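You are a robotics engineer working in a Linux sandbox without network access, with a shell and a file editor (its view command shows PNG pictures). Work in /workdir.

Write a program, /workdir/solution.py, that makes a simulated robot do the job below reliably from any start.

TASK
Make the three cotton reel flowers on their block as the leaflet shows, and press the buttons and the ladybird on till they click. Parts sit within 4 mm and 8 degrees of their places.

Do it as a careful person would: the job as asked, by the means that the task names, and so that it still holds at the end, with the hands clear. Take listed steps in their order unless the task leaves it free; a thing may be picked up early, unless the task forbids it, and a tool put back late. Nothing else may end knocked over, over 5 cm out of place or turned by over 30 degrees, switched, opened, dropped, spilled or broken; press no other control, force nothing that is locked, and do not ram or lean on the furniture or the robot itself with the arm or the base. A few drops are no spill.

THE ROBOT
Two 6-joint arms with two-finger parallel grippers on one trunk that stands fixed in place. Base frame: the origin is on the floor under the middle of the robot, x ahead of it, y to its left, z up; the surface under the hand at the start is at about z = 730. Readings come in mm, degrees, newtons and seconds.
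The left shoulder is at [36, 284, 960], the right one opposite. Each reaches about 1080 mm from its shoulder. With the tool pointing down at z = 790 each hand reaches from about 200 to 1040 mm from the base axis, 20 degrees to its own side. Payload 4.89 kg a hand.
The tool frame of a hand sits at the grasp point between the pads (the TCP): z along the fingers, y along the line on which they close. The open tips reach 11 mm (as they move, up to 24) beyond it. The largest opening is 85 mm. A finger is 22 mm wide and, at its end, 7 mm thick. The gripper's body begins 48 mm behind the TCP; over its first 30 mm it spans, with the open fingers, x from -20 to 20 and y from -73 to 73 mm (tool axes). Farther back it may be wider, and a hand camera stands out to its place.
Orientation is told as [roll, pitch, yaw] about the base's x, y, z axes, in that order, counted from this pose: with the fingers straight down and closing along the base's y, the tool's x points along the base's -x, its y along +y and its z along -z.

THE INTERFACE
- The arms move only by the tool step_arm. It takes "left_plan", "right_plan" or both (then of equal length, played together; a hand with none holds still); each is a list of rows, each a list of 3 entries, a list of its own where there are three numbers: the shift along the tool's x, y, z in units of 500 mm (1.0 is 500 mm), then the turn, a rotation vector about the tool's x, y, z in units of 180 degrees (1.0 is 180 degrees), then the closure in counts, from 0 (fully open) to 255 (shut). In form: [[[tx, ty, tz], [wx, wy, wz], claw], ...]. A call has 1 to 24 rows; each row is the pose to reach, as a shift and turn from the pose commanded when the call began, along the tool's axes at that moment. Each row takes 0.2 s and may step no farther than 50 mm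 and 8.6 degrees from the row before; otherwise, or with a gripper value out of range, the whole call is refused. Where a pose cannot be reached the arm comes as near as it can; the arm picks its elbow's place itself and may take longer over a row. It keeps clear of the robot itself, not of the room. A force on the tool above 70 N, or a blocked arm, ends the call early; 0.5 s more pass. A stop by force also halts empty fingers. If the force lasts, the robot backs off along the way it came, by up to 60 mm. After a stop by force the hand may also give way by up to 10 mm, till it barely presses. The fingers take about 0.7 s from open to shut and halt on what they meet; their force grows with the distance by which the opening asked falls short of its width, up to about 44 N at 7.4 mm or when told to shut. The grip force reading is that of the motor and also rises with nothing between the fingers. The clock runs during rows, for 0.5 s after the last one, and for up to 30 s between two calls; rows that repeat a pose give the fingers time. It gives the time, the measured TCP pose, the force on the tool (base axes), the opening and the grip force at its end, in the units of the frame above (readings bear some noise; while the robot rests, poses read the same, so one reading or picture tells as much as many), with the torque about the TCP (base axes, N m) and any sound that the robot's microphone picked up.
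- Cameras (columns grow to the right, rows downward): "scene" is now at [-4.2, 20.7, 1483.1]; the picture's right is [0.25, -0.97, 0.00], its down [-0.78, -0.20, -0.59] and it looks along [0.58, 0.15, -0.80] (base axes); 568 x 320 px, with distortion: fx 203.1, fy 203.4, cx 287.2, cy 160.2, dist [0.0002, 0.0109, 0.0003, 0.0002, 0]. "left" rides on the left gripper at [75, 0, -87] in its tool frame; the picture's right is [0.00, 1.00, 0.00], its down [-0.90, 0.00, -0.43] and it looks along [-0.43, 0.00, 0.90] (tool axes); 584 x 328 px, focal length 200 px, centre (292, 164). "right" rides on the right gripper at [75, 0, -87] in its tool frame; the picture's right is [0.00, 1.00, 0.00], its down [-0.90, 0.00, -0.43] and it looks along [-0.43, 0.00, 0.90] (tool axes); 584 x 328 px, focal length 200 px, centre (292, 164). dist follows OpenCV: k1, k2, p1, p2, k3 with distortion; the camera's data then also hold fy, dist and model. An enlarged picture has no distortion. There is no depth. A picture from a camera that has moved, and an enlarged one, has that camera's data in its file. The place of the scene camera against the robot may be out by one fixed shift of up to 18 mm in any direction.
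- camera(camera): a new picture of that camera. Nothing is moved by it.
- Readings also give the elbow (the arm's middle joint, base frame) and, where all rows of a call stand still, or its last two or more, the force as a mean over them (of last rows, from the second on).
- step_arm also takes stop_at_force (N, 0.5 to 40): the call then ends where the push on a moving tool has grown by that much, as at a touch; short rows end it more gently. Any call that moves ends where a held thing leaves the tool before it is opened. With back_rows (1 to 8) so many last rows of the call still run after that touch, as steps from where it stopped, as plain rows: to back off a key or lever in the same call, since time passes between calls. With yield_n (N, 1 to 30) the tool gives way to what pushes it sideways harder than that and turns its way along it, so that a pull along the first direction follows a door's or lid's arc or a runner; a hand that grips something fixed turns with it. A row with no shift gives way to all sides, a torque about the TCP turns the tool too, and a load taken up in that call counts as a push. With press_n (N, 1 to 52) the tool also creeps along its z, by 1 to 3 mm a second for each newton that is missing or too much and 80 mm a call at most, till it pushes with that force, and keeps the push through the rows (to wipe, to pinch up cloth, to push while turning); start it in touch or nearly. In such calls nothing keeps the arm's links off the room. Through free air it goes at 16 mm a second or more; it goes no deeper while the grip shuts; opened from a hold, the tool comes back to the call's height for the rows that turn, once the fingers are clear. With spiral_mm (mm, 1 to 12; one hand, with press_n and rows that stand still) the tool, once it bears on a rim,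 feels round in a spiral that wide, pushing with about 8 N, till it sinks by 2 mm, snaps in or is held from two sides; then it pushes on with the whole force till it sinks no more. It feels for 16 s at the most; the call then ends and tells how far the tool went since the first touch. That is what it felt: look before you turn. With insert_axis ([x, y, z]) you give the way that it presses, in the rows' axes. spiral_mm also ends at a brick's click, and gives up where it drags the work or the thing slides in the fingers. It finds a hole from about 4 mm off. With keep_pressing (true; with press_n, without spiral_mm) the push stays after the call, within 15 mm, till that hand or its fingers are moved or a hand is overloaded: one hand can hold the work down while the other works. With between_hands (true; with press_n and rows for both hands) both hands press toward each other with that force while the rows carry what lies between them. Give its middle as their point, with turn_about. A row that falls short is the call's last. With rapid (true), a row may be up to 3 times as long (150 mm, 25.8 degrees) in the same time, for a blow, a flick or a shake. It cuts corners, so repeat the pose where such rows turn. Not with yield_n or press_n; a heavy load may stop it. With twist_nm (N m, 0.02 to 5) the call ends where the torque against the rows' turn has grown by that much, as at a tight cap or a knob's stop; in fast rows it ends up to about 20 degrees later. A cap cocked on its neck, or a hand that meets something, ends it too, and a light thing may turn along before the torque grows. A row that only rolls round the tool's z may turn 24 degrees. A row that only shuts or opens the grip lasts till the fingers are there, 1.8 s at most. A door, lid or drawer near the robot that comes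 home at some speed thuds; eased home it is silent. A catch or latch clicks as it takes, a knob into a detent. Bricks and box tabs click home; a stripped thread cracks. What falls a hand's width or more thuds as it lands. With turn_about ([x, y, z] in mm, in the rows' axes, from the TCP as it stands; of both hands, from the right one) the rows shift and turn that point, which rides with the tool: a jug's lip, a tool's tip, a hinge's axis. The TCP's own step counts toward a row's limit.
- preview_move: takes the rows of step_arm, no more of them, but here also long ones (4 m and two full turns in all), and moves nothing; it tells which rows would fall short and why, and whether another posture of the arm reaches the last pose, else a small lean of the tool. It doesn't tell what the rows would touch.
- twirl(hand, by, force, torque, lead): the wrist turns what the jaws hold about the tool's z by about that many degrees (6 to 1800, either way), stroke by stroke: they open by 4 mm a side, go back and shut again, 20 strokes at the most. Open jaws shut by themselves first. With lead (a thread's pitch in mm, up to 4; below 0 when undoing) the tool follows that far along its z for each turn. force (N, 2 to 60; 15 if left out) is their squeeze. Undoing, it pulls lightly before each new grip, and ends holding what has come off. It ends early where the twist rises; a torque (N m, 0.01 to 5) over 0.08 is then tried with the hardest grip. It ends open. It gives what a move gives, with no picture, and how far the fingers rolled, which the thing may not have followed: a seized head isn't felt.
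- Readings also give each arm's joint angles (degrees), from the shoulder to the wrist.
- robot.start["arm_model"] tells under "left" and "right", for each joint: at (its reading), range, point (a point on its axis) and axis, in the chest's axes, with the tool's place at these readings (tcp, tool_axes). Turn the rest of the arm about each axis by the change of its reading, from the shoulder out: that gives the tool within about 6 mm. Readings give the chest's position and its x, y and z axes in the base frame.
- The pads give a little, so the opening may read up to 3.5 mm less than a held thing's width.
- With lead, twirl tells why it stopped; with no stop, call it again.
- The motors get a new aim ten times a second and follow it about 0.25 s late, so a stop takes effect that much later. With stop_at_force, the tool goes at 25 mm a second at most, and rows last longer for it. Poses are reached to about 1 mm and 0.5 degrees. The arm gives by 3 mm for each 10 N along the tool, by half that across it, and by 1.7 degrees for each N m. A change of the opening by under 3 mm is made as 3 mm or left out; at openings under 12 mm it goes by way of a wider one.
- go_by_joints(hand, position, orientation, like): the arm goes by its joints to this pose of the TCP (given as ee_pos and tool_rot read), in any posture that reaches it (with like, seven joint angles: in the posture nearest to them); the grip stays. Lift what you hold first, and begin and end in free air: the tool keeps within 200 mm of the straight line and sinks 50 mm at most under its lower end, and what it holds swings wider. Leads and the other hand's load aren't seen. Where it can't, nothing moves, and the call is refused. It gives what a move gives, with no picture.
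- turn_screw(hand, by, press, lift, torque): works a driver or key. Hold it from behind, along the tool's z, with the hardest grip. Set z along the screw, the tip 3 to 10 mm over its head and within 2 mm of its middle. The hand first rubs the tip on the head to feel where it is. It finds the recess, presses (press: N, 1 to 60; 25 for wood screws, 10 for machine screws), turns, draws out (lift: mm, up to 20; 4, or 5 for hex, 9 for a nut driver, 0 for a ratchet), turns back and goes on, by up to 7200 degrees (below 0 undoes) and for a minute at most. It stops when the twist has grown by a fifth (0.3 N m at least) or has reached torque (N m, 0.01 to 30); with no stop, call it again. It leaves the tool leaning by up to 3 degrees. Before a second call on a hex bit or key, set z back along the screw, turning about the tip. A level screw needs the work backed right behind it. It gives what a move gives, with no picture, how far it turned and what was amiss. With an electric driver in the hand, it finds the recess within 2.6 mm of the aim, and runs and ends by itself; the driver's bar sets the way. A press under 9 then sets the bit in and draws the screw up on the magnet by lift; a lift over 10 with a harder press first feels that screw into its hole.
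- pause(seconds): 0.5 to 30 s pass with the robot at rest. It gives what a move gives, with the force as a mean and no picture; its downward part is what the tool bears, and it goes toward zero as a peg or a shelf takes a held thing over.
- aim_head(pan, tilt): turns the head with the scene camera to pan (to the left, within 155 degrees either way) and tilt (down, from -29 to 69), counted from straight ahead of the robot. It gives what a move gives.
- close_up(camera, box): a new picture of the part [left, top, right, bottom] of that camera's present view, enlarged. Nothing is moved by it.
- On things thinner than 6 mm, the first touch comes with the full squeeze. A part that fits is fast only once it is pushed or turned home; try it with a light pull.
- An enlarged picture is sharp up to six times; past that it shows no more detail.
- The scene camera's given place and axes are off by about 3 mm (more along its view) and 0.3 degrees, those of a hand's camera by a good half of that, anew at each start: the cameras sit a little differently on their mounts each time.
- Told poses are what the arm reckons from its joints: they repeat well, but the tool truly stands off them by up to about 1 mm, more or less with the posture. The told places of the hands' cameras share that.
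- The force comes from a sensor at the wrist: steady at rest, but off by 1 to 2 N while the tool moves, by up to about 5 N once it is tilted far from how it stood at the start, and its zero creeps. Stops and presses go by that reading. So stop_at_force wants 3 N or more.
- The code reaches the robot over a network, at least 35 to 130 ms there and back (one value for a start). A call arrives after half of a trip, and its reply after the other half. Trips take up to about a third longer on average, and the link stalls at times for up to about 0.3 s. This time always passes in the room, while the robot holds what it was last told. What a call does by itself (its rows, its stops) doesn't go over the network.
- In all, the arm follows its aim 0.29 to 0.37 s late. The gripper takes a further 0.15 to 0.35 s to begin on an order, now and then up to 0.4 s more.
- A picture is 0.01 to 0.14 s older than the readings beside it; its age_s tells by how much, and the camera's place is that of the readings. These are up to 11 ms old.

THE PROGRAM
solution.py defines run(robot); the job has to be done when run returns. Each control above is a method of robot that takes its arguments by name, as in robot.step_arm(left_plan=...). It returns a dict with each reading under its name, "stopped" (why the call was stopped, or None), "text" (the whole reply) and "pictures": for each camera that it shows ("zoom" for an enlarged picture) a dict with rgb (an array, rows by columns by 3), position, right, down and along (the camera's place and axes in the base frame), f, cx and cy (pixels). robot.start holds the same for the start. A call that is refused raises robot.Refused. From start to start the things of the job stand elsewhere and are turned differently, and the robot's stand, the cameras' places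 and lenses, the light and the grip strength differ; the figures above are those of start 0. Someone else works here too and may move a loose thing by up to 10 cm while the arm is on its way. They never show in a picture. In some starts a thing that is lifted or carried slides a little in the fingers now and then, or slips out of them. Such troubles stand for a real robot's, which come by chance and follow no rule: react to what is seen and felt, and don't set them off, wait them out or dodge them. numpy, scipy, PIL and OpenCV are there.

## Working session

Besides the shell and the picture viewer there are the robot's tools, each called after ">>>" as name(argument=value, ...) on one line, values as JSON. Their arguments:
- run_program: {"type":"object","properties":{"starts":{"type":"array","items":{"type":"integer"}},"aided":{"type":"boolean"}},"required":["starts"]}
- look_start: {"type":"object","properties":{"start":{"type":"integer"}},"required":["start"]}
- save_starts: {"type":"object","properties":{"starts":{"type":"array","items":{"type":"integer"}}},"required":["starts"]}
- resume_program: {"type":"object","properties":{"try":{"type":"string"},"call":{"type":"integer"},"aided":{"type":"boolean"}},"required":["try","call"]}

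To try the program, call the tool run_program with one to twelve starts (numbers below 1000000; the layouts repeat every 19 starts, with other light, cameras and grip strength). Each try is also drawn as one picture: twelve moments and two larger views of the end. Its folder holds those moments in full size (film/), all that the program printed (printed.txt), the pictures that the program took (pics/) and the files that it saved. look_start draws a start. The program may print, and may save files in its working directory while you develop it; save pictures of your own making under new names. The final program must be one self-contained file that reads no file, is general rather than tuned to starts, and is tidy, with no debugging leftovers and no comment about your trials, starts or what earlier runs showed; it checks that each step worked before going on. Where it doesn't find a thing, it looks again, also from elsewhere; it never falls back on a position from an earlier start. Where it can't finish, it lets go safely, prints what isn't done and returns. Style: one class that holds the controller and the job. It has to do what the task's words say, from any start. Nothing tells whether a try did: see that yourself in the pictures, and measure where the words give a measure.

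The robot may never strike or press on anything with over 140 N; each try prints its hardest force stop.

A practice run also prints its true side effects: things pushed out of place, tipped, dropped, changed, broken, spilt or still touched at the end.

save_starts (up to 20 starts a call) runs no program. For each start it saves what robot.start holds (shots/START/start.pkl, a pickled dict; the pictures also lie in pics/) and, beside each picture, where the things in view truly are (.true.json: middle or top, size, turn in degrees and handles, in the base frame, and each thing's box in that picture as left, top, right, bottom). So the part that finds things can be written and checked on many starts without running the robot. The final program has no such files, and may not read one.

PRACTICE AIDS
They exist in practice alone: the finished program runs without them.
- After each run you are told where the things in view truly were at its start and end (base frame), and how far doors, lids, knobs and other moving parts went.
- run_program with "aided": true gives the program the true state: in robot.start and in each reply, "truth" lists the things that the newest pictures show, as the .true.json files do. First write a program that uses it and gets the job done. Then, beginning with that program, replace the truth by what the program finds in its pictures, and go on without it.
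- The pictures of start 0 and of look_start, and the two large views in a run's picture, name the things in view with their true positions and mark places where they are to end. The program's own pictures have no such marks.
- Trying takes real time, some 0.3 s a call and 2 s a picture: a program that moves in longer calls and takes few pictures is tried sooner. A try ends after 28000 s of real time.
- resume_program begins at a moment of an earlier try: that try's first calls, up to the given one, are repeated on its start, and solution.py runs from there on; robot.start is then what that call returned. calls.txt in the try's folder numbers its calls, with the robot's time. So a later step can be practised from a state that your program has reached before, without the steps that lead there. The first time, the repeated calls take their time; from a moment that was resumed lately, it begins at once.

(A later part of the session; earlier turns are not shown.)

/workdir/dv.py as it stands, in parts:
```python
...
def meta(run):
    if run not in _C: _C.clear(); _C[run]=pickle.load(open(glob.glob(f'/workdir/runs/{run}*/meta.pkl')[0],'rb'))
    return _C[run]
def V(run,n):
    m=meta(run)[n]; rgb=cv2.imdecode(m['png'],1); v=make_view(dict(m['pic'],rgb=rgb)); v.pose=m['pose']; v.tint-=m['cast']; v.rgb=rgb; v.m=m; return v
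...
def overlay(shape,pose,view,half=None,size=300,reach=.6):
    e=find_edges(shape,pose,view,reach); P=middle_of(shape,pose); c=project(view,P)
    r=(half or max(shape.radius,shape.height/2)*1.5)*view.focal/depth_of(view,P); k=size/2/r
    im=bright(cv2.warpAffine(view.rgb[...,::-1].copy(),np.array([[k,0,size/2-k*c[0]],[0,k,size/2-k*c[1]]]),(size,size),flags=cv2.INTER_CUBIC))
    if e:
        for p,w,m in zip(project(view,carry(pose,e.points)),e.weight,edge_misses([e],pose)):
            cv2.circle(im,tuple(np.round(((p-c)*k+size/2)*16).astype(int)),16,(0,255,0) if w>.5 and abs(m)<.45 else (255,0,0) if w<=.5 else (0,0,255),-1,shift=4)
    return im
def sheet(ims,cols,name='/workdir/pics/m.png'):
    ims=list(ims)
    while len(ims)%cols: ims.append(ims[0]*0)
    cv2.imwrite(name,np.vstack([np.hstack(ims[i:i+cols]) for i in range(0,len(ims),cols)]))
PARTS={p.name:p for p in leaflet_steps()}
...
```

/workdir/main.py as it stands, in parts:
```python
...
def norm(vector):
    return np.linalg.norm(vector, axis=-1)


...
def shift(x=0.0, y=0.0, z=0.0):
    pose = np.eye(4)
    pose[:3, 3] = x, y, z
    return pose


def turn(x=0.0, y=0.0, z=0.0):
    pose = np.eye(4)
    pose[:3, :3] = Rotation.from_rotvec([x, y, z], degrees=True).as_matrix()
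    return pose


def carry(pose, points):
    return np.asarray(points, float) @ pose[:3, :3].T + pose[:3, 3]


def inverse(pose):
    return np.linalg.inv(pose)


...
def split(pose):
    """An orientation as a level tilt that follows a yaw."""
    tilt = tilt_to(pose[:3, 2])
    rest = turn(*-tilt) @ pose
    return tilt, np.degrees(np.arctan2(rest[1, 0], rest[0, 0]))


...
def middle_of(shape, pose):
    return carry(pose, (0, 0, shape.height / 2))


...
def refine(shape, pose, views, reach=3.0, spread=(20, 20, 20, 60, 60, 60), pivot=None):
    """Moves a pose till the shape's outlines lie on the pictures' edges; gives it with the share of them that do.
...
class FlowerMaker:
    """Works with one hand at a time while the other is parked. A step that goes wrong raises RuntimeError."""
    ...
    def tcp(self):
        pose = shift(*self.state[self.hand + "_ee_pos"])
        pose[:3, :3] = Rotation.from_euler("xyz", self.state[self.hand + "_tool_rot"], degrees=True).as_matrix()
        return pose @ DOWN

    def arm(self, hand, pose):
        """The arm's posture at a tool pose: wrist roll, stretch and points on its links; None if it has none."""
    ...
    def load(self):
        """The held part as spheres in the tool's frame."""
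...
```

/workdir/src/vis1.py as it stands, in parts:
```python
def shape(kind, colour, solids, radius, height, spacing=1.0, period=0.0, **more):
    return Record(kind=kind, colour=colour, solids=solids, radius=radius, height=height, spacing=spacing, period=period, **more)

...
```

>>> resume_program(try="017_start1", call=338, aided=true)

```text
start 1: the program ran to its end; ended at 462 s after 5 calls; force stops 0; side effects: none; picture: runs/019_start1/film.png
truly, at the start (base frame, mm): flower block middle [465.0, 153.0, 751.0], turned -98.0 degrees; short green stem middle [570.0, 366.0, 801.0], turned 91.0 degrees; pink cotton reel middle [518.0, 442.0, 758.0], turned 85.0 degrees; pink tin flower middle [635.0, -229.0, 742.0], turned -8.0 degrees; long green stem middle [568.0, 482.0, 828.0], turned 91.0 degrees; purple cotton reel middle [505.0, 493.0, 758.0], turned 77.0 degrees; purple tin flower middle [507.0, -244.0, 742.0], turned -148.0 degrees; medium green stem middle [569.0, 424.0, 814.0], turned 91.0 degrees; orange cotton reel middle [354.0, 391.0, 758.0], turned -158.0 degrees; orange tin flower middle [563.0, -53.0, 744.0], turned -110.0 degrees; yellow button middle [367.0, -73.0, 743.0], turned 59.0 degrees; yellow button middle [611.0, -115.0, 743.0], turned -97.0 degrees; yellow button middle [560.0, -123.0, 743.0], turned -130.0 degrees; wooden ladybird middle [432.0, -32.0, 743.0], turned 61.0 degrees; flower leaflet middle [717.0, 147.0, 863.0], turned -89.0 degrees; stem board middle [474.0, 422.0, 747.0], turned -89.0 degrees
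truly, at the end (base frame, mm): flower block middle [465.0, 153.0, 751.0], turned -98.0 degrees; short green stem middle [477.0, 234.0, 799.0], turned 138.0 degrees; pink cotton reel middle [477.0, 235.0, 786.0], turned -123.0 degrees; pink tin flower middle [635.0, -229.0, 742.0], turned -8.0 degrees; long green stem middle [465.0, 153.0, 826.0], turned 26.0 degrees; purple cotton reel middle [505.0, 493.0, 758.0], turned 77.0 degrees; purple tin flower middle [507.0, -244.0, 742.0], turned -148.0 degrees; medium green stem middle [454.0, 72.0, 812.0], turned 22.0 degrees; orange cotton reel middle [354.0, 391.0, 758.0], turned -158.0 degrees; orange tin flower middle [563.0, -53.0, 744.0], turned -110.0 degrees; yellow button middle [367.0, -73.0, 743.0], turned 59.0 degrees; yellow button middle [611.0, -115.0, 743.0], turned -97.0 degrees; yellow button middle [560.0, -123.0, 743.0], turned -130.0 degrees; wooden ladybird middle [434.0, 116.0, 774.0], turned -99.0 degrees; stem board middle [474.0, 422.0, 747.0], turned -89.0 degrees; stencilled yellow t-shirt middle [704.0, 655.0, 762.0], its own corners (two of the hem, then the upper outer ends) [[699.0, 734.0, 731.0], [708.0, 662.0, 731.0], [606.0, 606.0, 731.0], [781.0, 710.0, 731.0]], the middle of its top edge [682.0, 572.0, 735.0], 21% lying open
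clock: 458.0
left_ee_pos: [501.8, 487.6, 840.1]
left_tool_rot: [-0.3, 57.3, 108.2]
left_contact_force: [1.7, 2.4, -2.1]
left_wrist_torque: [-0.46, 0.05, -0.29]
left_opening: 45.1
left_gripper_force: 0.2
left_joint angles: [-51.6, 19.5, 0.0, 126.4, 105.7, 45.1, 39.6]
left_elbow: [154.3, 527.0, 1361.1]
right_ee_pos: [300.7, -289.0, 1400.7]
right_tool_rot: [0.1, 0.0, 0.1]
right_contact_force: [0.9, 0.2, -0.3]
right_wrist_torque: [0.0, 0.13, -0.01]
right_opening: 85.1
right_gripper_force: 0.1
right_joint angles: [-1.0, -18.7, 0.0, 63.1, 44.4, 89.9, -1.0]
right_elbow: [-76.0, -411.0, 1363.1]
left joints allow a turn about the tool's z of: [210.0, -130.0]
the left forearm leant on something, up to 67 N
chest position: [0.0, 0.3, 959.9]
chest axes: [[1.0, 0.0001, 0.0], [-0.0001, 1.0, -0.0003], [0.0, 0.0003, 1.0]]
head pan, tilt: [11.3, 53.9]
hardest press of base, trunk or arm so far: 65 N
stops so far: 1
stopped in row 19 (left hand): the arm was blocked; the commanded pose is now the measured one
```

```bash
cd /workdir && ls runs/018_start3/pics runs/019_start1/pics | tail -30; python3 - <<'E'
import cv2,glob,numpy as np
ims=[]
for r in ('018_start3','019_start1'):
    fs=sorted(glob.glob(f'runs/{r}/pics/*.png'))[-3:]
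    print(fs)
    ims.append(np.hstack([cv2.resize(cv2.convertScaleAbs(cv2.imread(f),alpha=1.4),(640,360)) for f in fs[:2]]))
cv2.imwrite('pics/m.png',np.vstack(ims))
E
```

```text
runs/018_start3/pics:
281_scene.json
281_scene.png
283_scene.json
283_scene.png
284_left.json
284_left.png

runs/019_start1/pics:
383_scene.json
383_scene.png
385_scene.json
385_scene.png
386_left.json
386_left.png
['runs/018_start3/pics/281_scene.png', 'runs/018_start3/pics/283_scene.png', 'runs/018_start3/pics/284_left.png']
['runs/019_start1/pics/383_scene.png', 'runs/019_start1/pics/385_scene.png', 'runs/019_start1/pics/386_left.png']
```

View /workdir/pics/m.png

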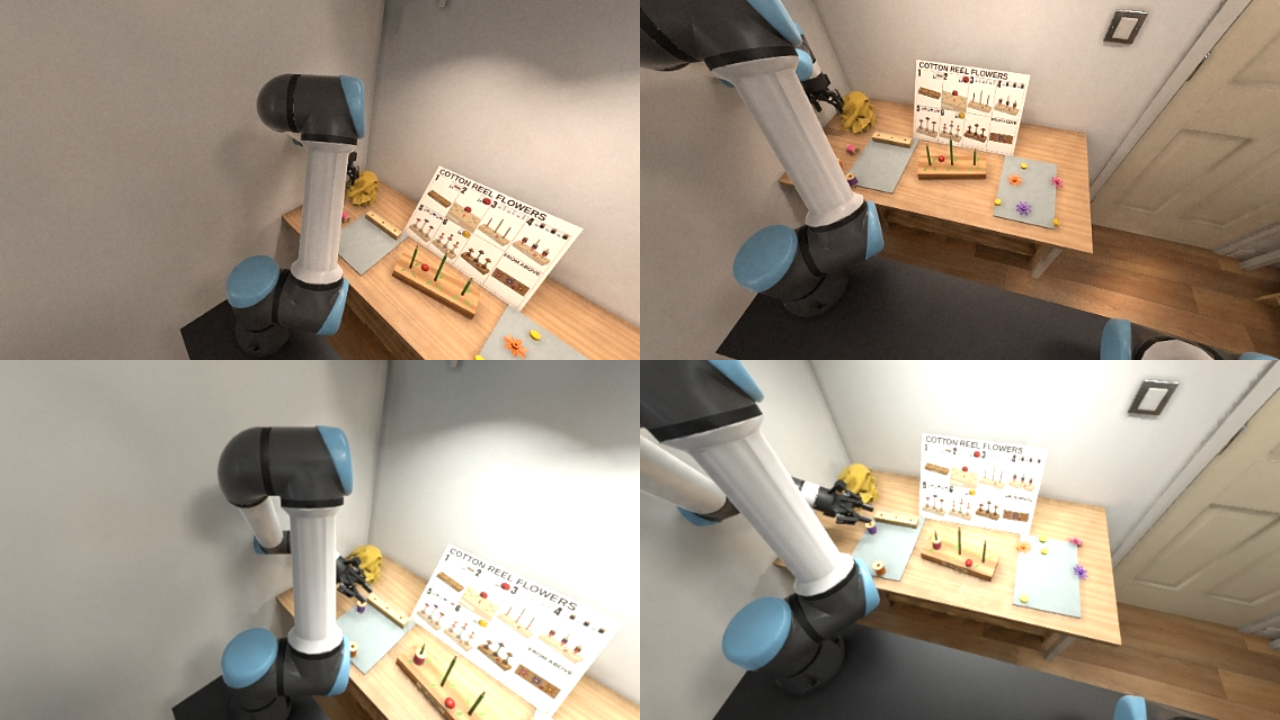

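```bash
cd /workdir && ls shots | head -30 | tr '\n' ' '; cat > /tmp/t.py <<'E'
exec(open('/workdir/dv.py').read())
import pickle
s=pickle.load(open(glob.glob('shots/*/start.pkl')[0],'rb'))
am=s['arm_model']['left']
for k,v in am.items(): print(k,v)
print(s['chest position'])
def fk(q):
    T=np.eye(4); pts=[]
    for a,p,ax,qq in zip(am['at'],am['point'],am['axis'],q):
        pts.append((carry(T,p)+s['chest position'],T[:3,:3]@ax))
        T=T@shift(*p)@turn(*np.array(ax)*(qq-a))@shift(*-np.array(p))
    return pts,carry(T,am['tcp'])+s['chest position']
class R: start=s
fm=FlowerMaker(R)
for q,pos,rot in (([-39.4, 28.9, 0.0, 96.7, 125.1, 89.9, -37.8],[626.1, 711.2, 861.1],[-0.3, 0.3, 1.6]),([-51.6, 19.5, 0.0, 126.4, 105.7, 45.1, 39.6],[501.8, 487.6, 840.1],[-0.3, 57.3, 108.2])):
    if len(am['at'])==6: q=q[:2]+q[3:]
    pts,t=fk(q)
    for p in pts: print(p)
    print(t)
    fm.state=dict(left_ee_pos=pos,left_tool_rot=rot)
    print(fm.arm('left',fm.tcp()))
E
python3 /tmp/t.py
```

```text
0 1 10 11 12 13 14 15 16 17 18 2 3 4 5 6 7 8 9 at [5.21, 6.4, 0.0, 101.34, 107.78, 90.0, 5.26]
range [[-170.0, 170.0], [-95.0, 112.0], [0.0, 0.0], [2.0, 164.0], [-66.0, 273.0], [-170.0, 170.0], [-175.0, 175.0]]
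point [[60.0, 420.0, 0.0], [47.5, 282.6, 0.0], [47.5, 282.6, 0.0], [106.5, 408.7, 422.4], [478.4, 374.8, 303.0], [466.8, 248.4, 303.0], [566.5, 239.3, 203.0]]
axis [[0.0, 0.0, -1.0], [0.0908, 0.9959, 0.0], [0.0, 0.0, 0.0], [0.0908, 0.9959, 0.0], [-0.0908, -0.9959, 0.0], [0.9959, -0.0908, 0.0008], [-0.0008, 0.0, 1.0]]
slides [False, False, False, False, False, False, False]
tcp [566.6, 239.3, 61.0]
tool_axes [[-1.0, -0.0008, -0.0008], [-0.0008, 1.0, 0.0], [0.0008, 0.0, -1.0]]
[0.0, 0.2, 960.0]
(array([ 60. , 420.2, 960. ]), array([ 0.,  0., -1.]))
(array([147.59, 313.61, 960.  ]), array([-0.63,  0.77,  0.  ]))
(array([147.59, 313.61, 960.  ]), array([0., 0., 0.]))
(array([ 223.17,  545.13, 1332.14]), array([-0.63,  0.77, -0.  ]))
(array([ 469.53,  747.51, 1103.96]), array([ 0.63, -0.77,  0.  ]))
(array([ 550.04,  649.38, 1103.96]), array([ 0.77,  0.63, -0.01]))
(array([ 626.78,  712.18, 1003.02]), array([0.01, 0.01, 1.  ]))
[625.97 711.22 861.03]
namespace(roll=np.float64(-37.778210256560655), stretch=np.float64(543.3624660376248), links=array([[ 218.7 ,  550.46, 1332.12],
       [ 280.28,  601.  , 1275.04],
       [ 341.86,  651.55, 1217.97],
       [ 403.44,  702.09, 1160.9 ],
       [ 465.02,  752.64, 1103.83],
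       [ 507.53,  700.85, 1103.83],
       [ 534.58,  636.37, 1103.97],
       [ 642.79,  725.19, 1102.95],
       [ 627.43,  712.61, 1123.09]]))
(array([ 60. , 420.2, 960. ]), array([ 0.,  0., -1.]))
(array([168.14, 334.52, 960.  ]), array([-0.78,  0.62,  0.  ]))
(array([168.14, 334.52, 960.  ]), array([0., 0., 0.]))
(array([ 153.61,  526.99, 1360.68]), array([-0.78,  0.62, -0.  ]))
(array([ 290.17,  699.3 , 1036.06]), array([ 0.78, -0.62,  0.  ]))
(array([ 389.61,  620.41, 1036.11]), array([ 0.47,  0.6 , -0.65]))
(array([464.03, 600.56, 917.41]), array([-0.27,  0.8 ,  0.54]))
[502.25 487.42 840.58]
namespace(roll=np.float64(39.46971677836683), stretch=np.float64(369.8181495277416), links=array([[ 148.43,  531.95, 1360.4 ],
       [ 182.48,  574.98, 1279.2 ],
       [ 216.53,  618.01, 1198.01],
       [ 250.59,  661.04, 1116.81],
       [ 284.64,  704.07, 1035.62],
       [ 337.18,  662.5 , 1035.62],
       [ 380.26,  608.97, 1048.57],
       [ 446.45,  692.61,  957.88],
       [ 431.64,  696.61,  981.64]]))
```

```bash
cd /workdir
awk '/fit pink flower/{c++} /fit purple flower/{exit} c>=1' runs/017_start1/log.txt | cut -c1-210 | grep -v "^ *= \|block <P\|things" | head -90
```

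```text
> fit pink flower #442 left
  > locate pink flower #442 left
    > examine flower [ 629.1 -226.6  744.2] #442 left
      - search flower [3] [ 629.1 -226.6  744.2] = (<P [ 632.4 -228.7  736.3] t20.8 y52.9> 0.72)
  > pick pink flower <T [ 643.1 -228.5  764.4] t20.8 y1.1> #453 right
    ~ refine flower [112] by [-0.2  0.1  0. ] [0. 0. 0.] share 0.97 err [-0.7  0.4 -0.1] tilt 20.8/21 yaw 0.9
    - feel <T [ 642.9 -228.4  764.4] t20.8 y1.2> = 0.67
    - feel <T [ 655.7 -228.3  796.7] t21.1 y1.1> 5.00 15.00 = 0.69
  > insert pink flower #460 right
    > find_mouth pink flower #460 right
      #462 {} [625.4, -65.5, 880.6] F [1.1, -1.1, -0.9] op 0.0 stopped in row 7 (right hand): the held thing left the tool; ['heard: thud']
> recover #462 right
  - feel <T [625.5 -65.9 920.5] t13.7 y21.5> 5.00 10.00 = 0.41
  > survey #464 right
    !! MOVED pink tin flower [ 635. -229.  742.] [ 665. -149.  736.] 0
> fit pink flower #470 right
  > locate pink flower #470 right
    > examine flower [ 655.3 -145.9  744.2] #470 right
      - search flower [3] [ 655.3 -145.9  744.2] = (<P [ 665.2 -148.7  729.2] t0.1 y17.6> 0.74)
      ~ refine flower [117, 118, 119] by [ 0.  0. -0.] [ 0. -0. -0.] share 0.96 err [ 0.2  0.3 -0.8] tilt 0.0/0 yaw -0.4
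  > pick pink flower <T [ 665.2 -148.7  759.3] t0.0 y-2.4> #479 right
    ~ refine flower [120] by [-0.  -0.1  0. ] [-0. -0.  0.] share 0.99 err [ 0.1  0.2 -0.8] tilt 0.0/0 yaw -0.3
    - feel <T [ 665.1 -148.8  759.3] t0.0 y-2.3> = 0.59
    - feel <T [ 665.4 -148.3  794.3] t0.1 y-2.4> 5.00 15.00 = 0.86
  > insert pink flower #486 right
    > find_mouth pink flower #486 right
      #488 {} [569.8, 247.4, 927.0] F [0.9, 0.1, 0.0] op 0.0 stopped in row 16 (right hand): the held thing left the tool ['heard: thud']
> recover #488 right
  - feel <T [569.9 247.2 967.5] t0.4 y61.7> 5.00 10.00 = 0.32
  > survey #490 right
    !! MOVED pink tin flower [ 665. -149.  736.] [580. 213. 736.] 0
> fit pink flower #496 right
  > locate pink flower #496 right
    > examine flower [562.9 212.7 752.2] #496 right
      - search flower [3] [562.9 212.7 752.2] = (<P [580.3 212.6 729.4] t0.3 y116.6> 0.45)
      - search flower [3] [580.2 212.6 735.4] = (<P [580.5 213.  729.9] t0.6 y-3.5> 0.76)
      ~ refine flower [128, 129, 130] by [ 0.  0. -0.] [ 0. -0.  0.] share 0.94 err [ 0.5 -0.  -0.2] tilt 0.0/0 yaw -0.4
  > pick pink flower <T [580.5 213.  759.9] t0.0 y36.5> #514 right
    ~ refine flower [131] by [-0.3 -0.3 -0.1] [-0.  0.  0.] share 0.98 err [ 0.2 -0.3 -0.3] tilt 0.0/0 yaw -0.4
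    - feel <T [580.2 212.7 759.8] t0.0 y36.5> = 0.89
    - feel <T [580.3 212.7 795.6] t0.3 y36.4> 5.00 15.00 = 0.73
  > insert pink flower #521 right
    > find_mouth pink flower #521 right
      - find_block [2] = True
      > inspect short stem [2] #529 right
        ~ refine stem [133, 135] by [ 0.1 -0.2 -0.7] [-0.1  0.3 -0. ] share 0.39 err [-0.3  0.5 -0.5] tilt 0.3/0 yaw 0.0
    > check_grip #532 right
      ~ refine flower [136] by [ 0. -0. -0.] [-0.1  0.1  0.5] share 0.53 err [-0.2  0.7 -0.7] tilt 0.2/0 yaw -0.2
    > lower pink flower <P [476.6 234.6 837.2] t0.0 y21.3> [476.8 234.1 855.5] #533 right
      - feel <T [476.9 234.2 875.7] t0.3 y60.6> 1.50 4.00 = 0.43
      - feel <T [476.7 234.7 871.1] t0.3 y60.6> 3.00 = 0.21
      - feel <T [476.7 234.7 866.1] t0.3 y60.6> 4.00 5 = 1.02
  > press_home pink flower #541 right
  > let_go 44.00 #541 right
    - feel <T [476.7 234.7 910.1] t0.2 y60.6> 5.00 10.00 = 0.46
> check pink flower #543 right
  > measure pink flower #543 right
    > inspect pink flower [2] #549 right
      ~ refine flower [137, 138] by [-0.7  0.2 -0.9] [ 0.2  0.1 -0.1] share 0.94 err [-0.1 -0.2 -0.7] tilt 0.2/0 yaw 0.3
      ~ refine flower [137, 138] by [-0.7  0.2 -0.9] [ 0.2  0.1 19.9] share 0.94 err [-0.1 -0.2 -0.7] tilt 0.2/0 yaw 0.3
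      ~ refine flower [137, 138] by [ 2.  -1.1 -0.6] [  0.2  -0.2 -11.6] share 0.21 err [ 2.6 -1.5 -0.4] tilt 0.3/0 yaw 8.7
```

```bash
cd /workdir && for s in 0 1 3; do echo start $s; grep -A2 "> check_grip" runs/017_start$s/log.txt | grep refine | cut -c7-150; grep "!!" runs/017_start$s/log.txt | cut -c1-150; done
```

```text
start 0
~ refine ladybird [30] by [ 0.  -0.1  0. ] [-0.2 -0.1  0.3] share 0.65 err [-0.4 -0.1  0.6] tilt 0.2/0 yaw 1.0
~ refine stem [39] by [ 0.1 -0.1 -0. ] [0.1 0.1 0. ] share 0.66 err [ 0.7  0.6 -5.5] tilt 0.2/0 yaw 0.0
~ refine stem [48] by [ 0.5  0.6 -0. ] [ 0.2 -0.3 -0. ] share 0.70 err [ 1.1  0.2 -0.1] tilt 0.6/0 yaw 0.0
~ refine stem [60] by [ 0.2 -0.2 -0. ] [ 0.4  0.1 -0. ] share 0.77 err [ 1.   0.4 -0.2] tilt 0.5/0 yaw 0.0
~ refine reel [71] by [ 0.1  0.2 -0. ] [-0.1  0.1 -0. ] share 0.90 err [0.  0.7 0.2] tilt 0.6/1 yaw 0.0
~ refine reel [85] by [-0.   0.3  0. ] [ 0.1 -0.2  0. ] share 0.93 err [-0.3  0.5  0. ] tilt 0.4/0 yaw 0.0
~ refine reel [96] by [-0.2 -0.3  0. ] [ 0.1 -0.  -0. ] share 0.94 err [-0.5 -0.3  0.1] tilt 0.0/0 yaw 0.0
~ refine flower [107] by [ 0.3 -0.1 -0. ] [ 0.1  0.1 -0. ] share 0.57 err [ 0.  -0.4  0.3] tilt 0.2/0 yaw -0.1
~ refine flower [118] by [-0.   0.1 -0. ] [ 0.  -0.1 -6.8] share 0.62 err [ 0.6  0.1 -0.6] tilt 0.4/1 yaw -0.5
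~ refine flower [129] by [ 0.1 -0.1 -0. ] [-0.   0.1 -0.4] share 0.57 err [-0.7  0.3 -0.6] tilt 0.3/0 yaw 0.0
~ refine button [140] by [ 0. -0. -0.] [ 0.  0. -0.] share 0.67 err [-0.1 -0.1 -0.5] tilt 0.2/0 yaw 0.0
~ refine button [151] by [-0.1  0.1  0. ] [ 0.  0. -0.] share 0.75 err [ 0.9  0.2 -0.7] tilt 0.2/0 yaw 0.0
~ refine button [162] by [ 0.3 -0.7 -0.1] [-0.1 -0.  -0. ] share 0.72 err [-0.3 -0.2  0.4] tilt 0.2/0 yaw 0.0
      !! SLID short stem tool frame [ 0.4  0.2 -5.5] tilt 0 0 pic 37
      !! SLID short stem tool frame [ 0.3 -0.5 -6. ] tilt 0 0 pic 38
      !! SLID short stem tool frame [ 0.2 -0.9 -5.5] tilt 0 0 pic 39
      !! MOVED purple cotton reel [362. 501. 758.] [382. 445. 758.] 0
start 1
~ refine ladybird [30] by [ 1.  -0.1  0. ] [ 0.1 -0.1 -5.9] share 0.81 err [-0.4  0.3 -0.1] tilt 0.3/2 yaw 1.2
~ refine stem [39] by [ 0.1  0.2 -0. ] [-0.1 -0.1 -0. ] share 0.53 err [0.7 0.3 0. ] tilt 0.1/1 yaw 0.0
~ refine stem [48] by [ 0.4 -0.4 -0. ] [-0.5 -0.5  0. ] share 0.49 err [-0.3 -0.   0.2] tilt 0.5/0 yaw 0.0
~ refine stem [63] by [-0.  -0.2 -0. ] [ 0.  -0.2 -0. ] share 0.59 err [ 0.5 -0.6  1.3] tilt 0.2/0 yaw 0.0
~ refine reel [77] by [-0.1  0.1  0. ] [-0.1  0.1  0. ] share 0.92 err [-0.5  0.1  0.3] tilt 0.5/0 yaw 0.0
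~ refine reel [95] by [0.  0.1 0. ] [-0.  -0.1 -0. ] share 0.95 err [ 0.1 -0.6  0.4] tilt 0.2/0 yaw 0.0
~ refine reel [106] by [ 0.4  0.3 -0. ] [-0.1 -0.   0. ] share 0.89 err [-0.2 -0.6  1.1] tilt 0.3/0 yaw 0.0
~ refine flower [136] by [ 0. -0. -0.] [-0.1  0.1  0.5] share 0.53 err [-0.2  0.7 -0.7] tilt 0.2/0 yaw -0.2
~ refine flower [147] by [ 0.2 -0.1 -0. ] [ 0.1 -0.  -0.2] share 0.61 err [ 0.5  0.3 -1. ] tilt 0.4/0 yaw 0.5
~ refine flower [158] by [ 0.3 -0.2  0. ] [ 0.1 -0.   0.3] share 0.49 err [ 0.3  1.4 -0.7] tilt 0.1/0 yaw 0.5
~ refine button [169] by [-0.1  0.3  0. ] [-0.  -0.1  0. ] share 0.27 err [ 0.7 -0.5 -2.9] tilt 0.3/0 yaw 0.0
~ refine button [180] by [ 0.1 -0.2 -0. ] [-0.   0.1  0. ] share 0.67 err [-0.1 -0.1  0.2] tilt 0.1/0 yaw 0.0
~ refine button [191] by [0. 0. 0.] [ 0. -0.  0.] share 0.72 err [-0.5  0.2 -0.9] tilt 0.1/0 yaw 0.0
      !! SLID ladybird tool frame [0.2 1.9 0.4] tilt 2 0 pic 28
    !! MOVED pink tin flower [ 635. -229.  742.] [ 665. -149.  736.] 0
    !! MOVED pink tin flower [ 665. -149.  736.] [580. 213. 736.] 0
      !! SLID orange flower tool frame [ 1.1 -1.2 -0.7] tilt 0 0 pic 158
      !! SLID button on the pink flower tool frame [-0.4  0.3 -2.9] tilt 1 0 pic 167
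      !! SLID button on the pink flower tool frame [-0.4  0.3 -2.9] tilt 1 0 pic 168
      !! SLID button on the pink flower tool frame [-0.   1.2 -3. ] tilt 0 0 pic 169
start 3
~ refine ladybird [34] by [-1.3 -0.5  0. ] [0.  0.1 0.3] share 0.81 err [ 0.3  0.2 -0.1] tilt 0.5/1 yaw -0.5
~ refine stem [43] by [ 0.1  0.1 -0. ] [ 0.1 -0.1 -0. ] share 0.67 err [ 0.6 -0.   0.3] tilt 0.1/0 yaw 0.0
~ refine stem [52] by [ 0.4 -0.3  0. ] [ 0.  -0.4 -0. ] share 0.52 err [ 0.1  0.6 -0.5] tilt 0.5/0 yaw 0.0
~ refine stem [61] by [ 0.3 -0.1 -0. ] [ 0.4 -0.2  0. ] share 0.67 err [0.2 0.6 0.8] tilt 0.4/0 yaw 0.0
      !! SLID ladybird tool frame [-0.  -1.6 -0.2] tilt 1 0 pic 30
      !! SLID ladybird tool frame [-0.6 -2.3  0.6] tilt 1 0 pic 31
      !! SLID ladybird tool frame [-0.7 -2.   0.2] tilt 1 0 pic 32
      !! SLID ladybird tool frame [ 0.3 -1.9  0.3] tilt 0 0 pic 33
      !! SLID ladybird tool frame [-0.1 -1.8 -0.1] tilt 1 0 pic 34
```

```bash
cd /workdir && awk '/fit button on the pink/{c++} /fit button on the orange/{exit} c>=1' runs/017_start1/log.txt | cut -c1-190 | grep -v "^ *= \|block <P\|things" | head -90
```

```text
> fit button on the pink flower #635 right
  > locate button on the pink flower #635 right
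    > examine button [ 611.8 -115.   744.2] #635 right
      - search button [3] [ 611.8 -115.   744.2] = (<P [ 610.7 -115.1  738. ] t0.9 y12.9> 0.78)
      ~ refine button [161, 162, 163] by [ 0. -0.  0.] [ 0.   0.  24.2] share 0.93 err [-0.2 -0.   0.2] tilt 0.0/0 yaw 0.0
  > pick button on the pink flower <T [ 610.8 -115.   764.1] t0.0 y20.5> #644 right
    ~ refine button [164] by [-0.1 -0.1 -0. ] [0. 0. 0.] share 0.97 err [-0.3 -0.1  0.2] tilt 0.0/0 yaw 0.0
    - feel <T [ 610.7 -115.1  764.1] t0.0 y20.5> = 1.14
    - feel <T [ 611.1 -114.2  799.7] t0.1 y20.0> 5.00 15.00 = 0.63
  > insert button on the pink flower #651 right
    > find_mouth button on the pink flower #651 right
      !! SLID button on the pink flower tool frame [-0.4  0.3 -2.9] tilt 1 0 pic 167
      !! SLID button on the pink flower tool frame [-0.4  0.3 -2.9] tilt 1 0 pic 168
      - find_block [2] = True
      > inspect pink flower [2] #659 right
        ~ refine flower [166, 168] by [-0.3  0.5 -0.8] [ 0.1  0.2 -0.4] share 0.93 err [-0.1  0.1 -0.6] tilt 0.2/0 yaw 0.3
        ~ refine flower [166, 168] by [-0.3  0.5 -0.8] [ 0.1  0.2 19.6] share 0.93 err [-0.1  0.1 -0.6] tilt 0.2/0 yaw 0.3
        ~ refine flower [166, 168] by [-0.2 -3.  -0.6] [ -0.2  -0.2 -10.5] share 0.21 err [ 0.1 -3.4 -0.4] tilt 0.3/0 yaw 10.3
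    > check_grip #662 right
      !! SLID button on the pink flower tool frame [-0.   1.2 -3. ] tilt 0 0 pic 169
      ~ refine button [169] by [-0.1  0.3  0. ] [-0.  -0.1  0. ] share 0.27 err [ 0.7 -0.5 -2.9] tilt 0.3/0 yaw 0.0
    > lower button on the pink flower <P [476.2 234.6 849.2] t0.0 y66.7> [475.9 235.  855.4] #663 right
      - feel <T [476.  235.7 878.7] t0.2 y49.6> 1.50 4.00 = 0.63
      - feel <T [476.3 235.3 877. ] t0.2 y49.6> 3.00 = 0.27
      - feel <T [476.3 235.3 873.9] t0.2 y49.6> 4.00 5 = 0.46
  > press_home button on the pink flower #667 right
    #668 {'press_n': 10} [476.7, 236.0, 872.5] F [0.4, 0.1, 10.4] op 21.6  ['heard: snap']
  > let_go 32.00 #668 right
    - feel <T [476.7 235.9 904.8] t0.5 y49.7> 5.00 10.00 = 4.66
> check button on the pink flower #670 right
  > measure button on the pink flower #670 right
    > inspect button on the pink flower [2] #676 right
      ~ refine button [170, 171] by [-0.4  0.4 -0.6] [-0.   0.1 -0. ] share 0.72 err [-0.2  0.  -1.1] tilt 0.1/0 yaw 0.0
    > inspect pink flower [2] #676 right
      ~ refine flower [170, 171] by [-0.4  0.6 -1.3] [ 0.3  0.2 -0.6] share 0.69 err [-0.2  0.2 -1.1] tilt 0.3/0 yaw 0.1
      ~ refine flower [170, 171] by [-0.4  0.6 -1.3] [ 0.2  0.3 19.4] share 0.69 err [-0.2  0.2 -1.1] tilt 0.3/0 yaw 0.1
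      ~ refine flower [170, 171] by [ 0.  -3.1 -0.6] [ -0.2  -0.2 -10.2] share 0.16 err [ 0.3 -3.5 -0.4] tilt 0.3/0 yaw 10.5
> fit button on the purple flower #676 right
  > locate button on the purple flower #676 right
    > examine button [ 560.3 -123.3  744.2] #676 right
      - search button [3] [ 560.3 -123.3  744.2] = (<P [ 559.8 -123.3  738.4] t0.2 y-10.3> 0.77)
      ~ refine button [172, 173, 174] by [ 0. -0. -0.] [0.  0.  8.7] share 0.91 err [-0.2 -0.4  0.6] tilt 0.0/0 yaw 0.0
  > pick button on the purple flower <T [ 559.8 -123.4  764.5] t0.0 y10.1> #685 right
    ~ refine button [175] by [ 0. -0. -0.] [-0. -0. -0.] share 0.97 err [-0.2 -0.4  0.6] tilt 0.0/0 yaw 0.0
    - feel <T [ 559.8 -123.4  764.5] t0.0 y10.1> = 0.85
    - feel <T [ 560.6 -123.3  799.3] t0.0 y10.4> 5.00 15.00 = 0.78
  > insert button on the purple flower #692 right
    > find_mouth button on the purple flower #692 right
      - find_block [2] = True
      > inspect purple flower [2] #700 right
        ~ refine flower [177, 179] by [ 0.3  0.2 -0.7] [ 0.   0.2 -1.2] share 0.93 err [ 0.  -0.4 -0.5] tilt 0.2/0 yaw -0.2
        ~ refine flower [177, 179] by [ 0.3  0.2 -0.7] [-0.   0.2 13.8] share 0.93 err [ 0.  -0.4 -0.5] tilt 0.2/0 yaw -0.2
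        ~ refine flower [177, 179] by [ 0.3  0.2 -0.7] [  0.    0.2 -16.2] share 0.93 err [ 0.  -0.4 -0.5] tilt 0.2/0 yaw -0.2
    > check_grip #703 right
      ~ refine button [180] by [ 0.1 -0.2 -0. ] [-0.   0.1  0. ] share 0.67 err [-0.1 -0.1  0.2] tilt 0.1/0 yaw 0.0
    > lower button on the purple flower <P [464.8 153.4 904.2] t0.0 y37.0> [465.  153.5 910.5] #704 right
      - feel <T [465.5 154.3 933. ] t0.1 y49.0> 1.50 4.00 = 0.28
      - feel <T [465.3 154.1 931.3] t0.1 y49.0> 3.00 = 0.62
      #712 {'stop_at_force': 5} [465.9, 155.1, 931.5] F [0.8, 0.1, 2.4] op 22.0 stopped in row 2 (right hand): the force on the tool changed []
      - feel <T [465.3 154.1 928.2] t0.1 y49.0> 4.00 5 = 3.53
  > press_home button on the purple flower #712 right
    #713 {'press_n': 10} [466.0, 155.8, 930.1] F [0.5, 0.1, 10.7] op 22.0  ['heard: snap']
  > let_go 32.00 #713 right
    - feel <T [465.9 155.5 962.5] t0.2 y49.0> 5.00 10.00 = 4.70
> check button on the purple flower #715 right
  > measure button on the purple flower #715 right
    > inspect button on the purple flower [2] #721 right
      ~ refine button [181, 182] by [ 1.9 -0.2 -0.4] [0.1 0.3 0. ] share 0.66 err [-0.4  0.1 -1. ] tilt 0.3/1 yaw 0.0
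    > inspect purple flower [2] #721 right
      ~ refine flower [181, 182] by [ 1.6  0.1 -1. ] [-0.3  0.5 -1.2] share 0.69 err [ 0.3  0.5 -0.8] tilt 0.6/1 yaw -0.3
      ~ refine flower [181, 182] by [ 1.6  0.1 -1. ] [-0.3  0.5 13.8] share 0.69 err [ 0.3  0.4 -0.8] tilt 0.6/1 yaw -0.3
      ~ refine flower [181, 182] by [ 1.6  0.1 -1. ] [ -0.2   0.5 -16.2] share 0.69 err [ 0.3  0.5 -0.8] tilt 0.6/1 yaw -0.3
```

```bash
cd /workdir && awk '/fit short stem/{c++} /fit long stem/{exit} c>=1' runs/017_start0/log.txt | cut -c1-190 | grep -v "^ *= \|block <P\|things" | head -40; grep -h "press_n\|snap" runs/017_start[013]/log.txt | cut -c1-170
```

```text
> fit short stem #100 left
  > locate short stem #100 left
    > examine stem [587.9 423.8 807.1] #100 left
      ~ refine stem [33, 34, 35] by [0. 0. 3.] [  0.2   0.3 -66.4] share 0.65 err [-0.5  0.1 -5.8] tilt 0.3/0 yaw 0.0
      - trace_stem stem [3] [587.9 423.8 807.1] = (<P [584.4 421.8 738.2] t0.3 y-66.4> 0.65)
  > pick short stem <T [584.6 422.2 822.4] t0.3 y48.5> #109 left
    ~ refine stem [36] by [0. 0. 0.] [ 0. -0.  0.] share 0.69 err [-0.5  0.1 -5.8] tilt 0.3/0 yaw 0.0
    - feel <T [584.6 422.3 822.4] t0.3 y48.5> = 0.48
    - feel <T [585.  422.4 892.7] t0.5 y48.5> 5.00 15.00 = 0.73
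  > insert short stem #116 left
    > find_mouth short stem #116 left
      !! SLID short stem tool frame [ 0.4  0.2 -5.5] tilt 0 0 pic 37
      !! SLID short stem tool frame [ 0.3 -0.5 -6. ] tilt 0 0 pic 38
      - find_block [2] = True
    > check_grip #125 left
      !! SLID short stem tool frame [ 0.2 -0.9 -5.5] tilt 0 0 pic 39
      ~ refine stem [39] by [ 0.1 -0.1 -0. ] [0.1 0.1 0. ] share 0.66 err [ 0.7  0.6 -5.5] tilt 0.2/0 yaw 0.0
    > lower short stem <P [386.4 142.4 742.2] t0.0 y-143.2> [386.4 142.4 766.2] #126 left
      - feel <T [386.1 142.2 838.7] t0.3 y-28.4> 1.50 4.00 = 0.33
      - feel <T [386.1 142.2 831.5] t0.3 y-28.4> 3.00 = 0.58
      - feel <T [386.1 142.2 824.7] t0.3 y-28.4> 4.00 5 = 0.66
  > press_home short stem #131 left
  > let_go 49.00 #131 left
    - feel <T [386.5 141.7 873.5] t0.3 y-28.5> 5.00 10.00 = 0.50
> check short stem #133 left
  > measure short stem #133 left
    > inspect short stem [2] #139 left
      ~ refine stem [40, 41] by [-0.1 -0.7 -0.5] [-0.   0.1 -0. ] share 0.78 err [-0.7  0.7 -0.3] tilt 0.1/0 yaw 0.0
    #92 {'press_n': 10} [499.4, 197.3, 792.1] F [-2.7, 1.0, 10.6] op 24.1  ['heard: snap']
    #555 {'press_n': 10} [386.3, 142.5, 875.2] F [-0.6, -0.2, 9.7] op 21.7  ['heard: snap']
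    #597 {'press_n': 10} [452.2, 191.5, 930.8] F [-0.6, 0.7, 9.2] op 21.7  ['heard: snap']
    #642 {'press_n': 10} [518.5, 241.8, 902.7] F [-0.8, -0.1, 10.5] op 22.0  ['heard: snap']
      #89 {'stop_at_force': 5} [433.8, 115.1, 793.3] F [0.8, 0.3, -2.3] op 27.5 stopped in row 2 (right hand): the force on the tool changed ['heard: snap']
    #668 {'press_n': 10} [476.7, 236.0, 872.5] F [0.4, 0.1, 10.4] op 21.6  ['heard: snap']
    #713 {'press_n': 10} [466.0, 155.8, 930.1] F [0.5, 0.1, 10.7] op 22.0  ['heard: snap']
      #753 {'stop_at_force': 5} [452.7, 72.6, 902.4] F [0.6, 0.5, -0.1] op 21.6 stopped in row 2 (right hand): the force on the tool changed ['heard: snap']
      #104 {'stop_at_force': 5} [570.2, 249.3, 794.4] F [-0.4, -0.1, -2.4] op 28.1 stopped in row 2 (left hand): the force on the tool changed  ['heard: snap']
```

```bash
cd /workdir && cat > t_grip.py <<'E'
exec(open('/workdir/dv.py').read())
def fits(v):
    name,grip=v.m['held']; shape=PARTS[name].shape; tcp=v.m['tcp']; pose=tcp@inverse(grip)
    across, pinch = grip[:3, 1], carry(grip, (0, 0, 15))[2]
    pivot = pose @ turn(z=np.degrees(np.arctan2(-across[0], across[1]))) @ shift(z=np.clip(pinch, 0, shape.height))
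    sp=10 if shape.period else .01
    a=refine(shape,pose,[v],3.0,(0.5,1,0.3,0.5,1,sp),pivot)
    b=refine(shape,pose,[v],5.0,(4,1,4,1,10,sp),pivot)
    T=[t for t in v.m['truth'] if shape.kind in t['name']]
    t=min(T,key=lambda t:norm(np.array(t['centre'])-middle_of(shape,pose)))
    def e(p): return (carry(p,(0,-1.4*(shape.kind=='ladybird'),shape.height/2))-t['centre'])@pivot[:3,:3]
    print(v.m['n'],name[:12].ljust(12),'tight %.2f'%a[1],e(a[0]),'wide %.2f'%b[1],e(b[0]),'tilt %.1f/%d'%(norm(split(b[0])[0]),t['tilt']))
    return shape,a[0],b[0]
if __name__=='__main__':
  ims=[]
  for run,show in (('017_start0',(39,)),('017_start1',(169,180,136,30)),('017_start4',(30,))):
    for m in meta(run):
        if m['stack'][-1]=='check_grip' and m['n']<200:
            v=V(run,m['n']); s,a,b=fits(v)
            if m['n'] in show: ims+=[overlay(s,a,v,size=310),overlay(s,b,v,size=310)]
  sheet(ims,4)
E
python3 t_grip.py
```

```text
30 ladybird     tight 0.65 [-0.31 -0.27  0.56] wide 0.71 [ 0.09 -0.21  0.08] tilt 2.3/0
39 short stem   tight 0.66 [ 0.34  0.9  -5.52] wide 0.83 [ 4.05  0.88 -4.24] tilt 0.8/0
48 long stem    tight 0.70 [ 0.96  0.49 -0.14] wide 0.81 [ 3.34  0.44 -2.45] tilt 1.0/0
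60 medium stem  tight 0.77 [ 0.98  0.54 -0.17] wide 0.77 [ 2.87  0.52 -3.04] tilt 0.2/0
71 pink reel    tight 0.90 [-0.37  0.64  0.19] wide 0.90 [-0.39  0.64  0.13] tilt 0.7/1
85 purple reel  tight 0.93 [-0.55  0.11  0.01] wide 0.81 [-2.02  0.13 -0.97] tilt 3.2/0
96 orange reel  tight 0.94 [-0.46  0.37  0.14] wide 0.93 [-0.55  0.37 -0.05] tilt 0.2/0
107 pink flower  tight 0.57 [-0.31 -0.21  0.26] wide 0.60 [ 0.1  -0.18 -0.41] tilt 0.2/0
118 purple flowe tight 0.62 [ 0.42 -0.43 -0.55] wide 0.62 [ 0.77 -0.42 -1.17] tilt 0.5/1
129 orange flowe tight 0.57 [-0.31  0.7  -0.62] wide 0.61 [ 0.29  0.71 -1.81] tilt 0.3/0
140 button on th tight 0.67 [-0.13 -0.04 -0.52] wide 0.52 [ 0.43 -0.18 -1.67] tilt 1.5/0
151 button on th tight 0.75 [ 0.66 -0.59 -0.68] wide 0.75 [ 0.72 -0.52 -0.75] tilt 0.4/0
162 button on th tight 0.72 [-0.34  0.06  0.38] wide 0.73 [-0.08  0.11 -0.2 ] tilt 0.9/0
30 ladybird     tight 0.81 [-0.37 -0.4  -0.12] wide 0.82 [-0.04 -0.37 -0.54] tilt 1.0/2
39 short stem   tight 0.53 [0.67 0.35 0.01] wide 0.64 [ 2.11  0.35 -1.84] tilt 0.2/1
48 long stem    tight 0.49 [-0.27 -0.12  0.17] wide 0.62 [ 3.13  0.08 -1.26] tilt 2.3/0
63 medium stem  tight 0.59 [ 0.76 -0.24  1.26] wide 0.67 [ 1.5  -0.22 -1.13] tilt 0.2/0
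77 pink reel    tight 0.92 [-0.23  0.45  0.28] wide 0.82 [-1.33  0.5  -0.18] tilt 2.8/0
95 purple reel  tight 0.95 [-0.13  0.62  0.43] wide 0.95 [-0.16  0.61  0.34] tilt 0.3/0
106 orange reel  tight 0.89 [ 0.25 -0.55  1.11] wide 0.80 [-1.28 -0.58 -0.03] tilt 3.4/0
136 pink flower  tight 0.53 [ 0.48  0.55 -0.69] wide 0.55 [ 0.97  0.44 -1.71] tilt 0.3/0
147 purple flowe tight 0.61 [ 0.52 -0.17 -1.01] wide 0.61 [ 0.83 -0.13 -1.66] tilt 0.6/0
158 orange flowe tight 0.49 [ 1.15  0.85 -0.69] wide 0.49 [ 1.68  0.93 -1.42] tilt 0.9/0
169 button on th tight 0.27 [ 0.12 -0.88 -2.93] wide 0.79 [ 0.3  -0.74 -1.35] tilt 1.7/0
180 button on th tight 0.67 [-0.16 -0.02  0.2 ] wide 0.71 [ 0.17  0.07 -0.44] tilt 0.7/0
191 button on th tight 0.72 [-0.31  0.41 -0.9 ] wide 0.61 [ 0.35  0.42 -2.18] tilt 0.3/0
30 ladybird     tight 0.50 [ 2.   -1.11 -0.47] wide 0.51 [ 2.02 -1.17 -0.88] tilt 3.2/15
```

View /workdir/pics/m.png

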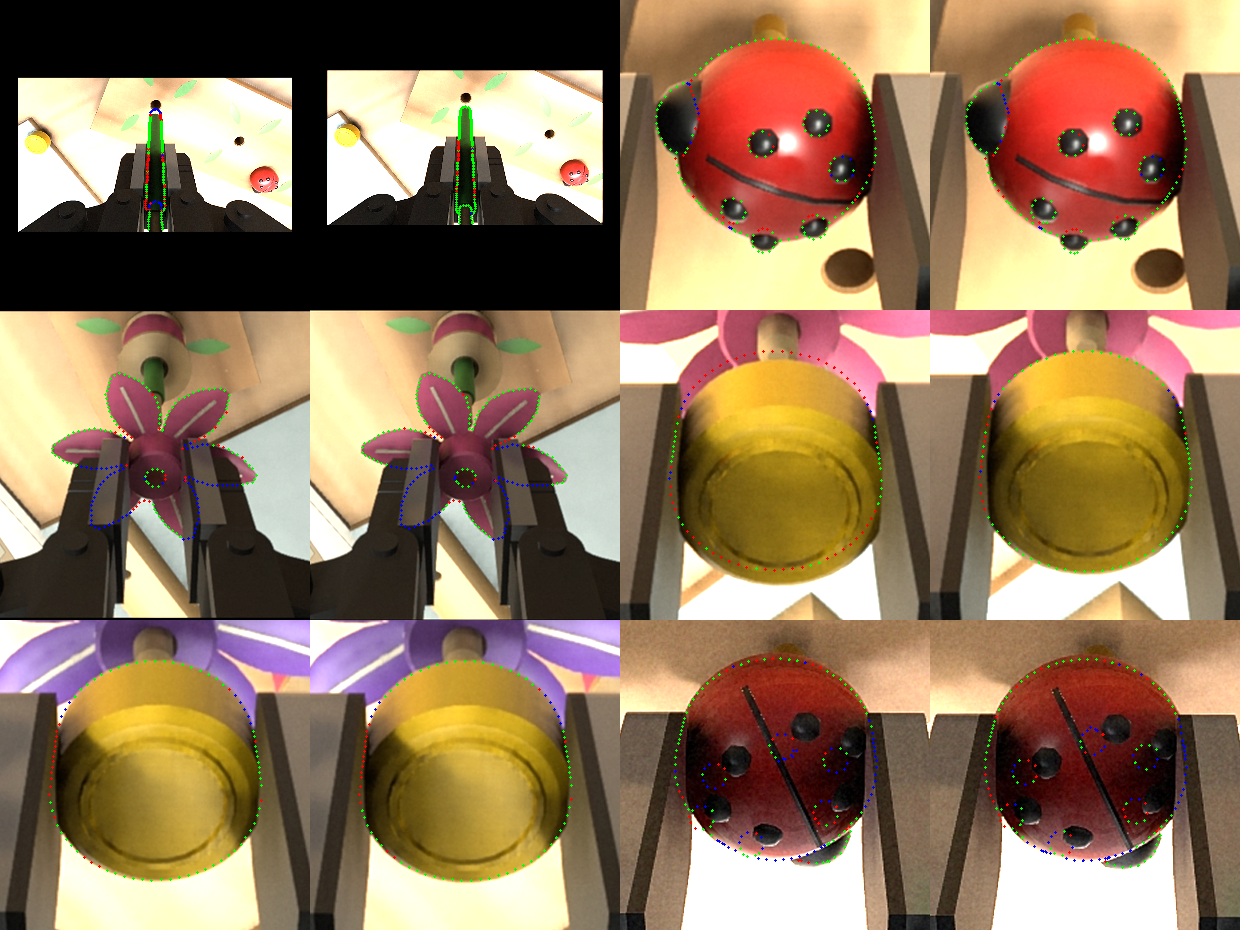

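```bash
cd /workdir && cat > /tmp/t.py <<'E'
exec(open('/workdir/dv.py').read())
vs=[V('017_start0',n) for n in (33,34,35)]
sh=PARTS['short stem'].shape
ims=[]
for dz in (-9,-6,-3,0,3,6):
    p,s=refine(sh,shift(585,422,744+dz),vs,3)
    print(dz,p[:3,3],s)
p,_=refine(sh,shift(585,422,744),vs,3)
for v in vs: ims.append(overlay(sh,p,v,size=400,half=70))
sheet(ims,3)
E
python3 /tmp/t.py
```

```text
-9 [584.83 421.86 738.35] 0.6638984084129333
-6 [584.83 421.86 738.42] 0.6654316782951355
-3 [584.81 421.86 743.66] 0.7509862780570984
0 [584.32 421.77 744.02] 0.7225903868675232
3 [584.63 421.78 743.89] 0.7459768652915955
6 [584.34 422.02 744.05] 0.7504141926765442
```

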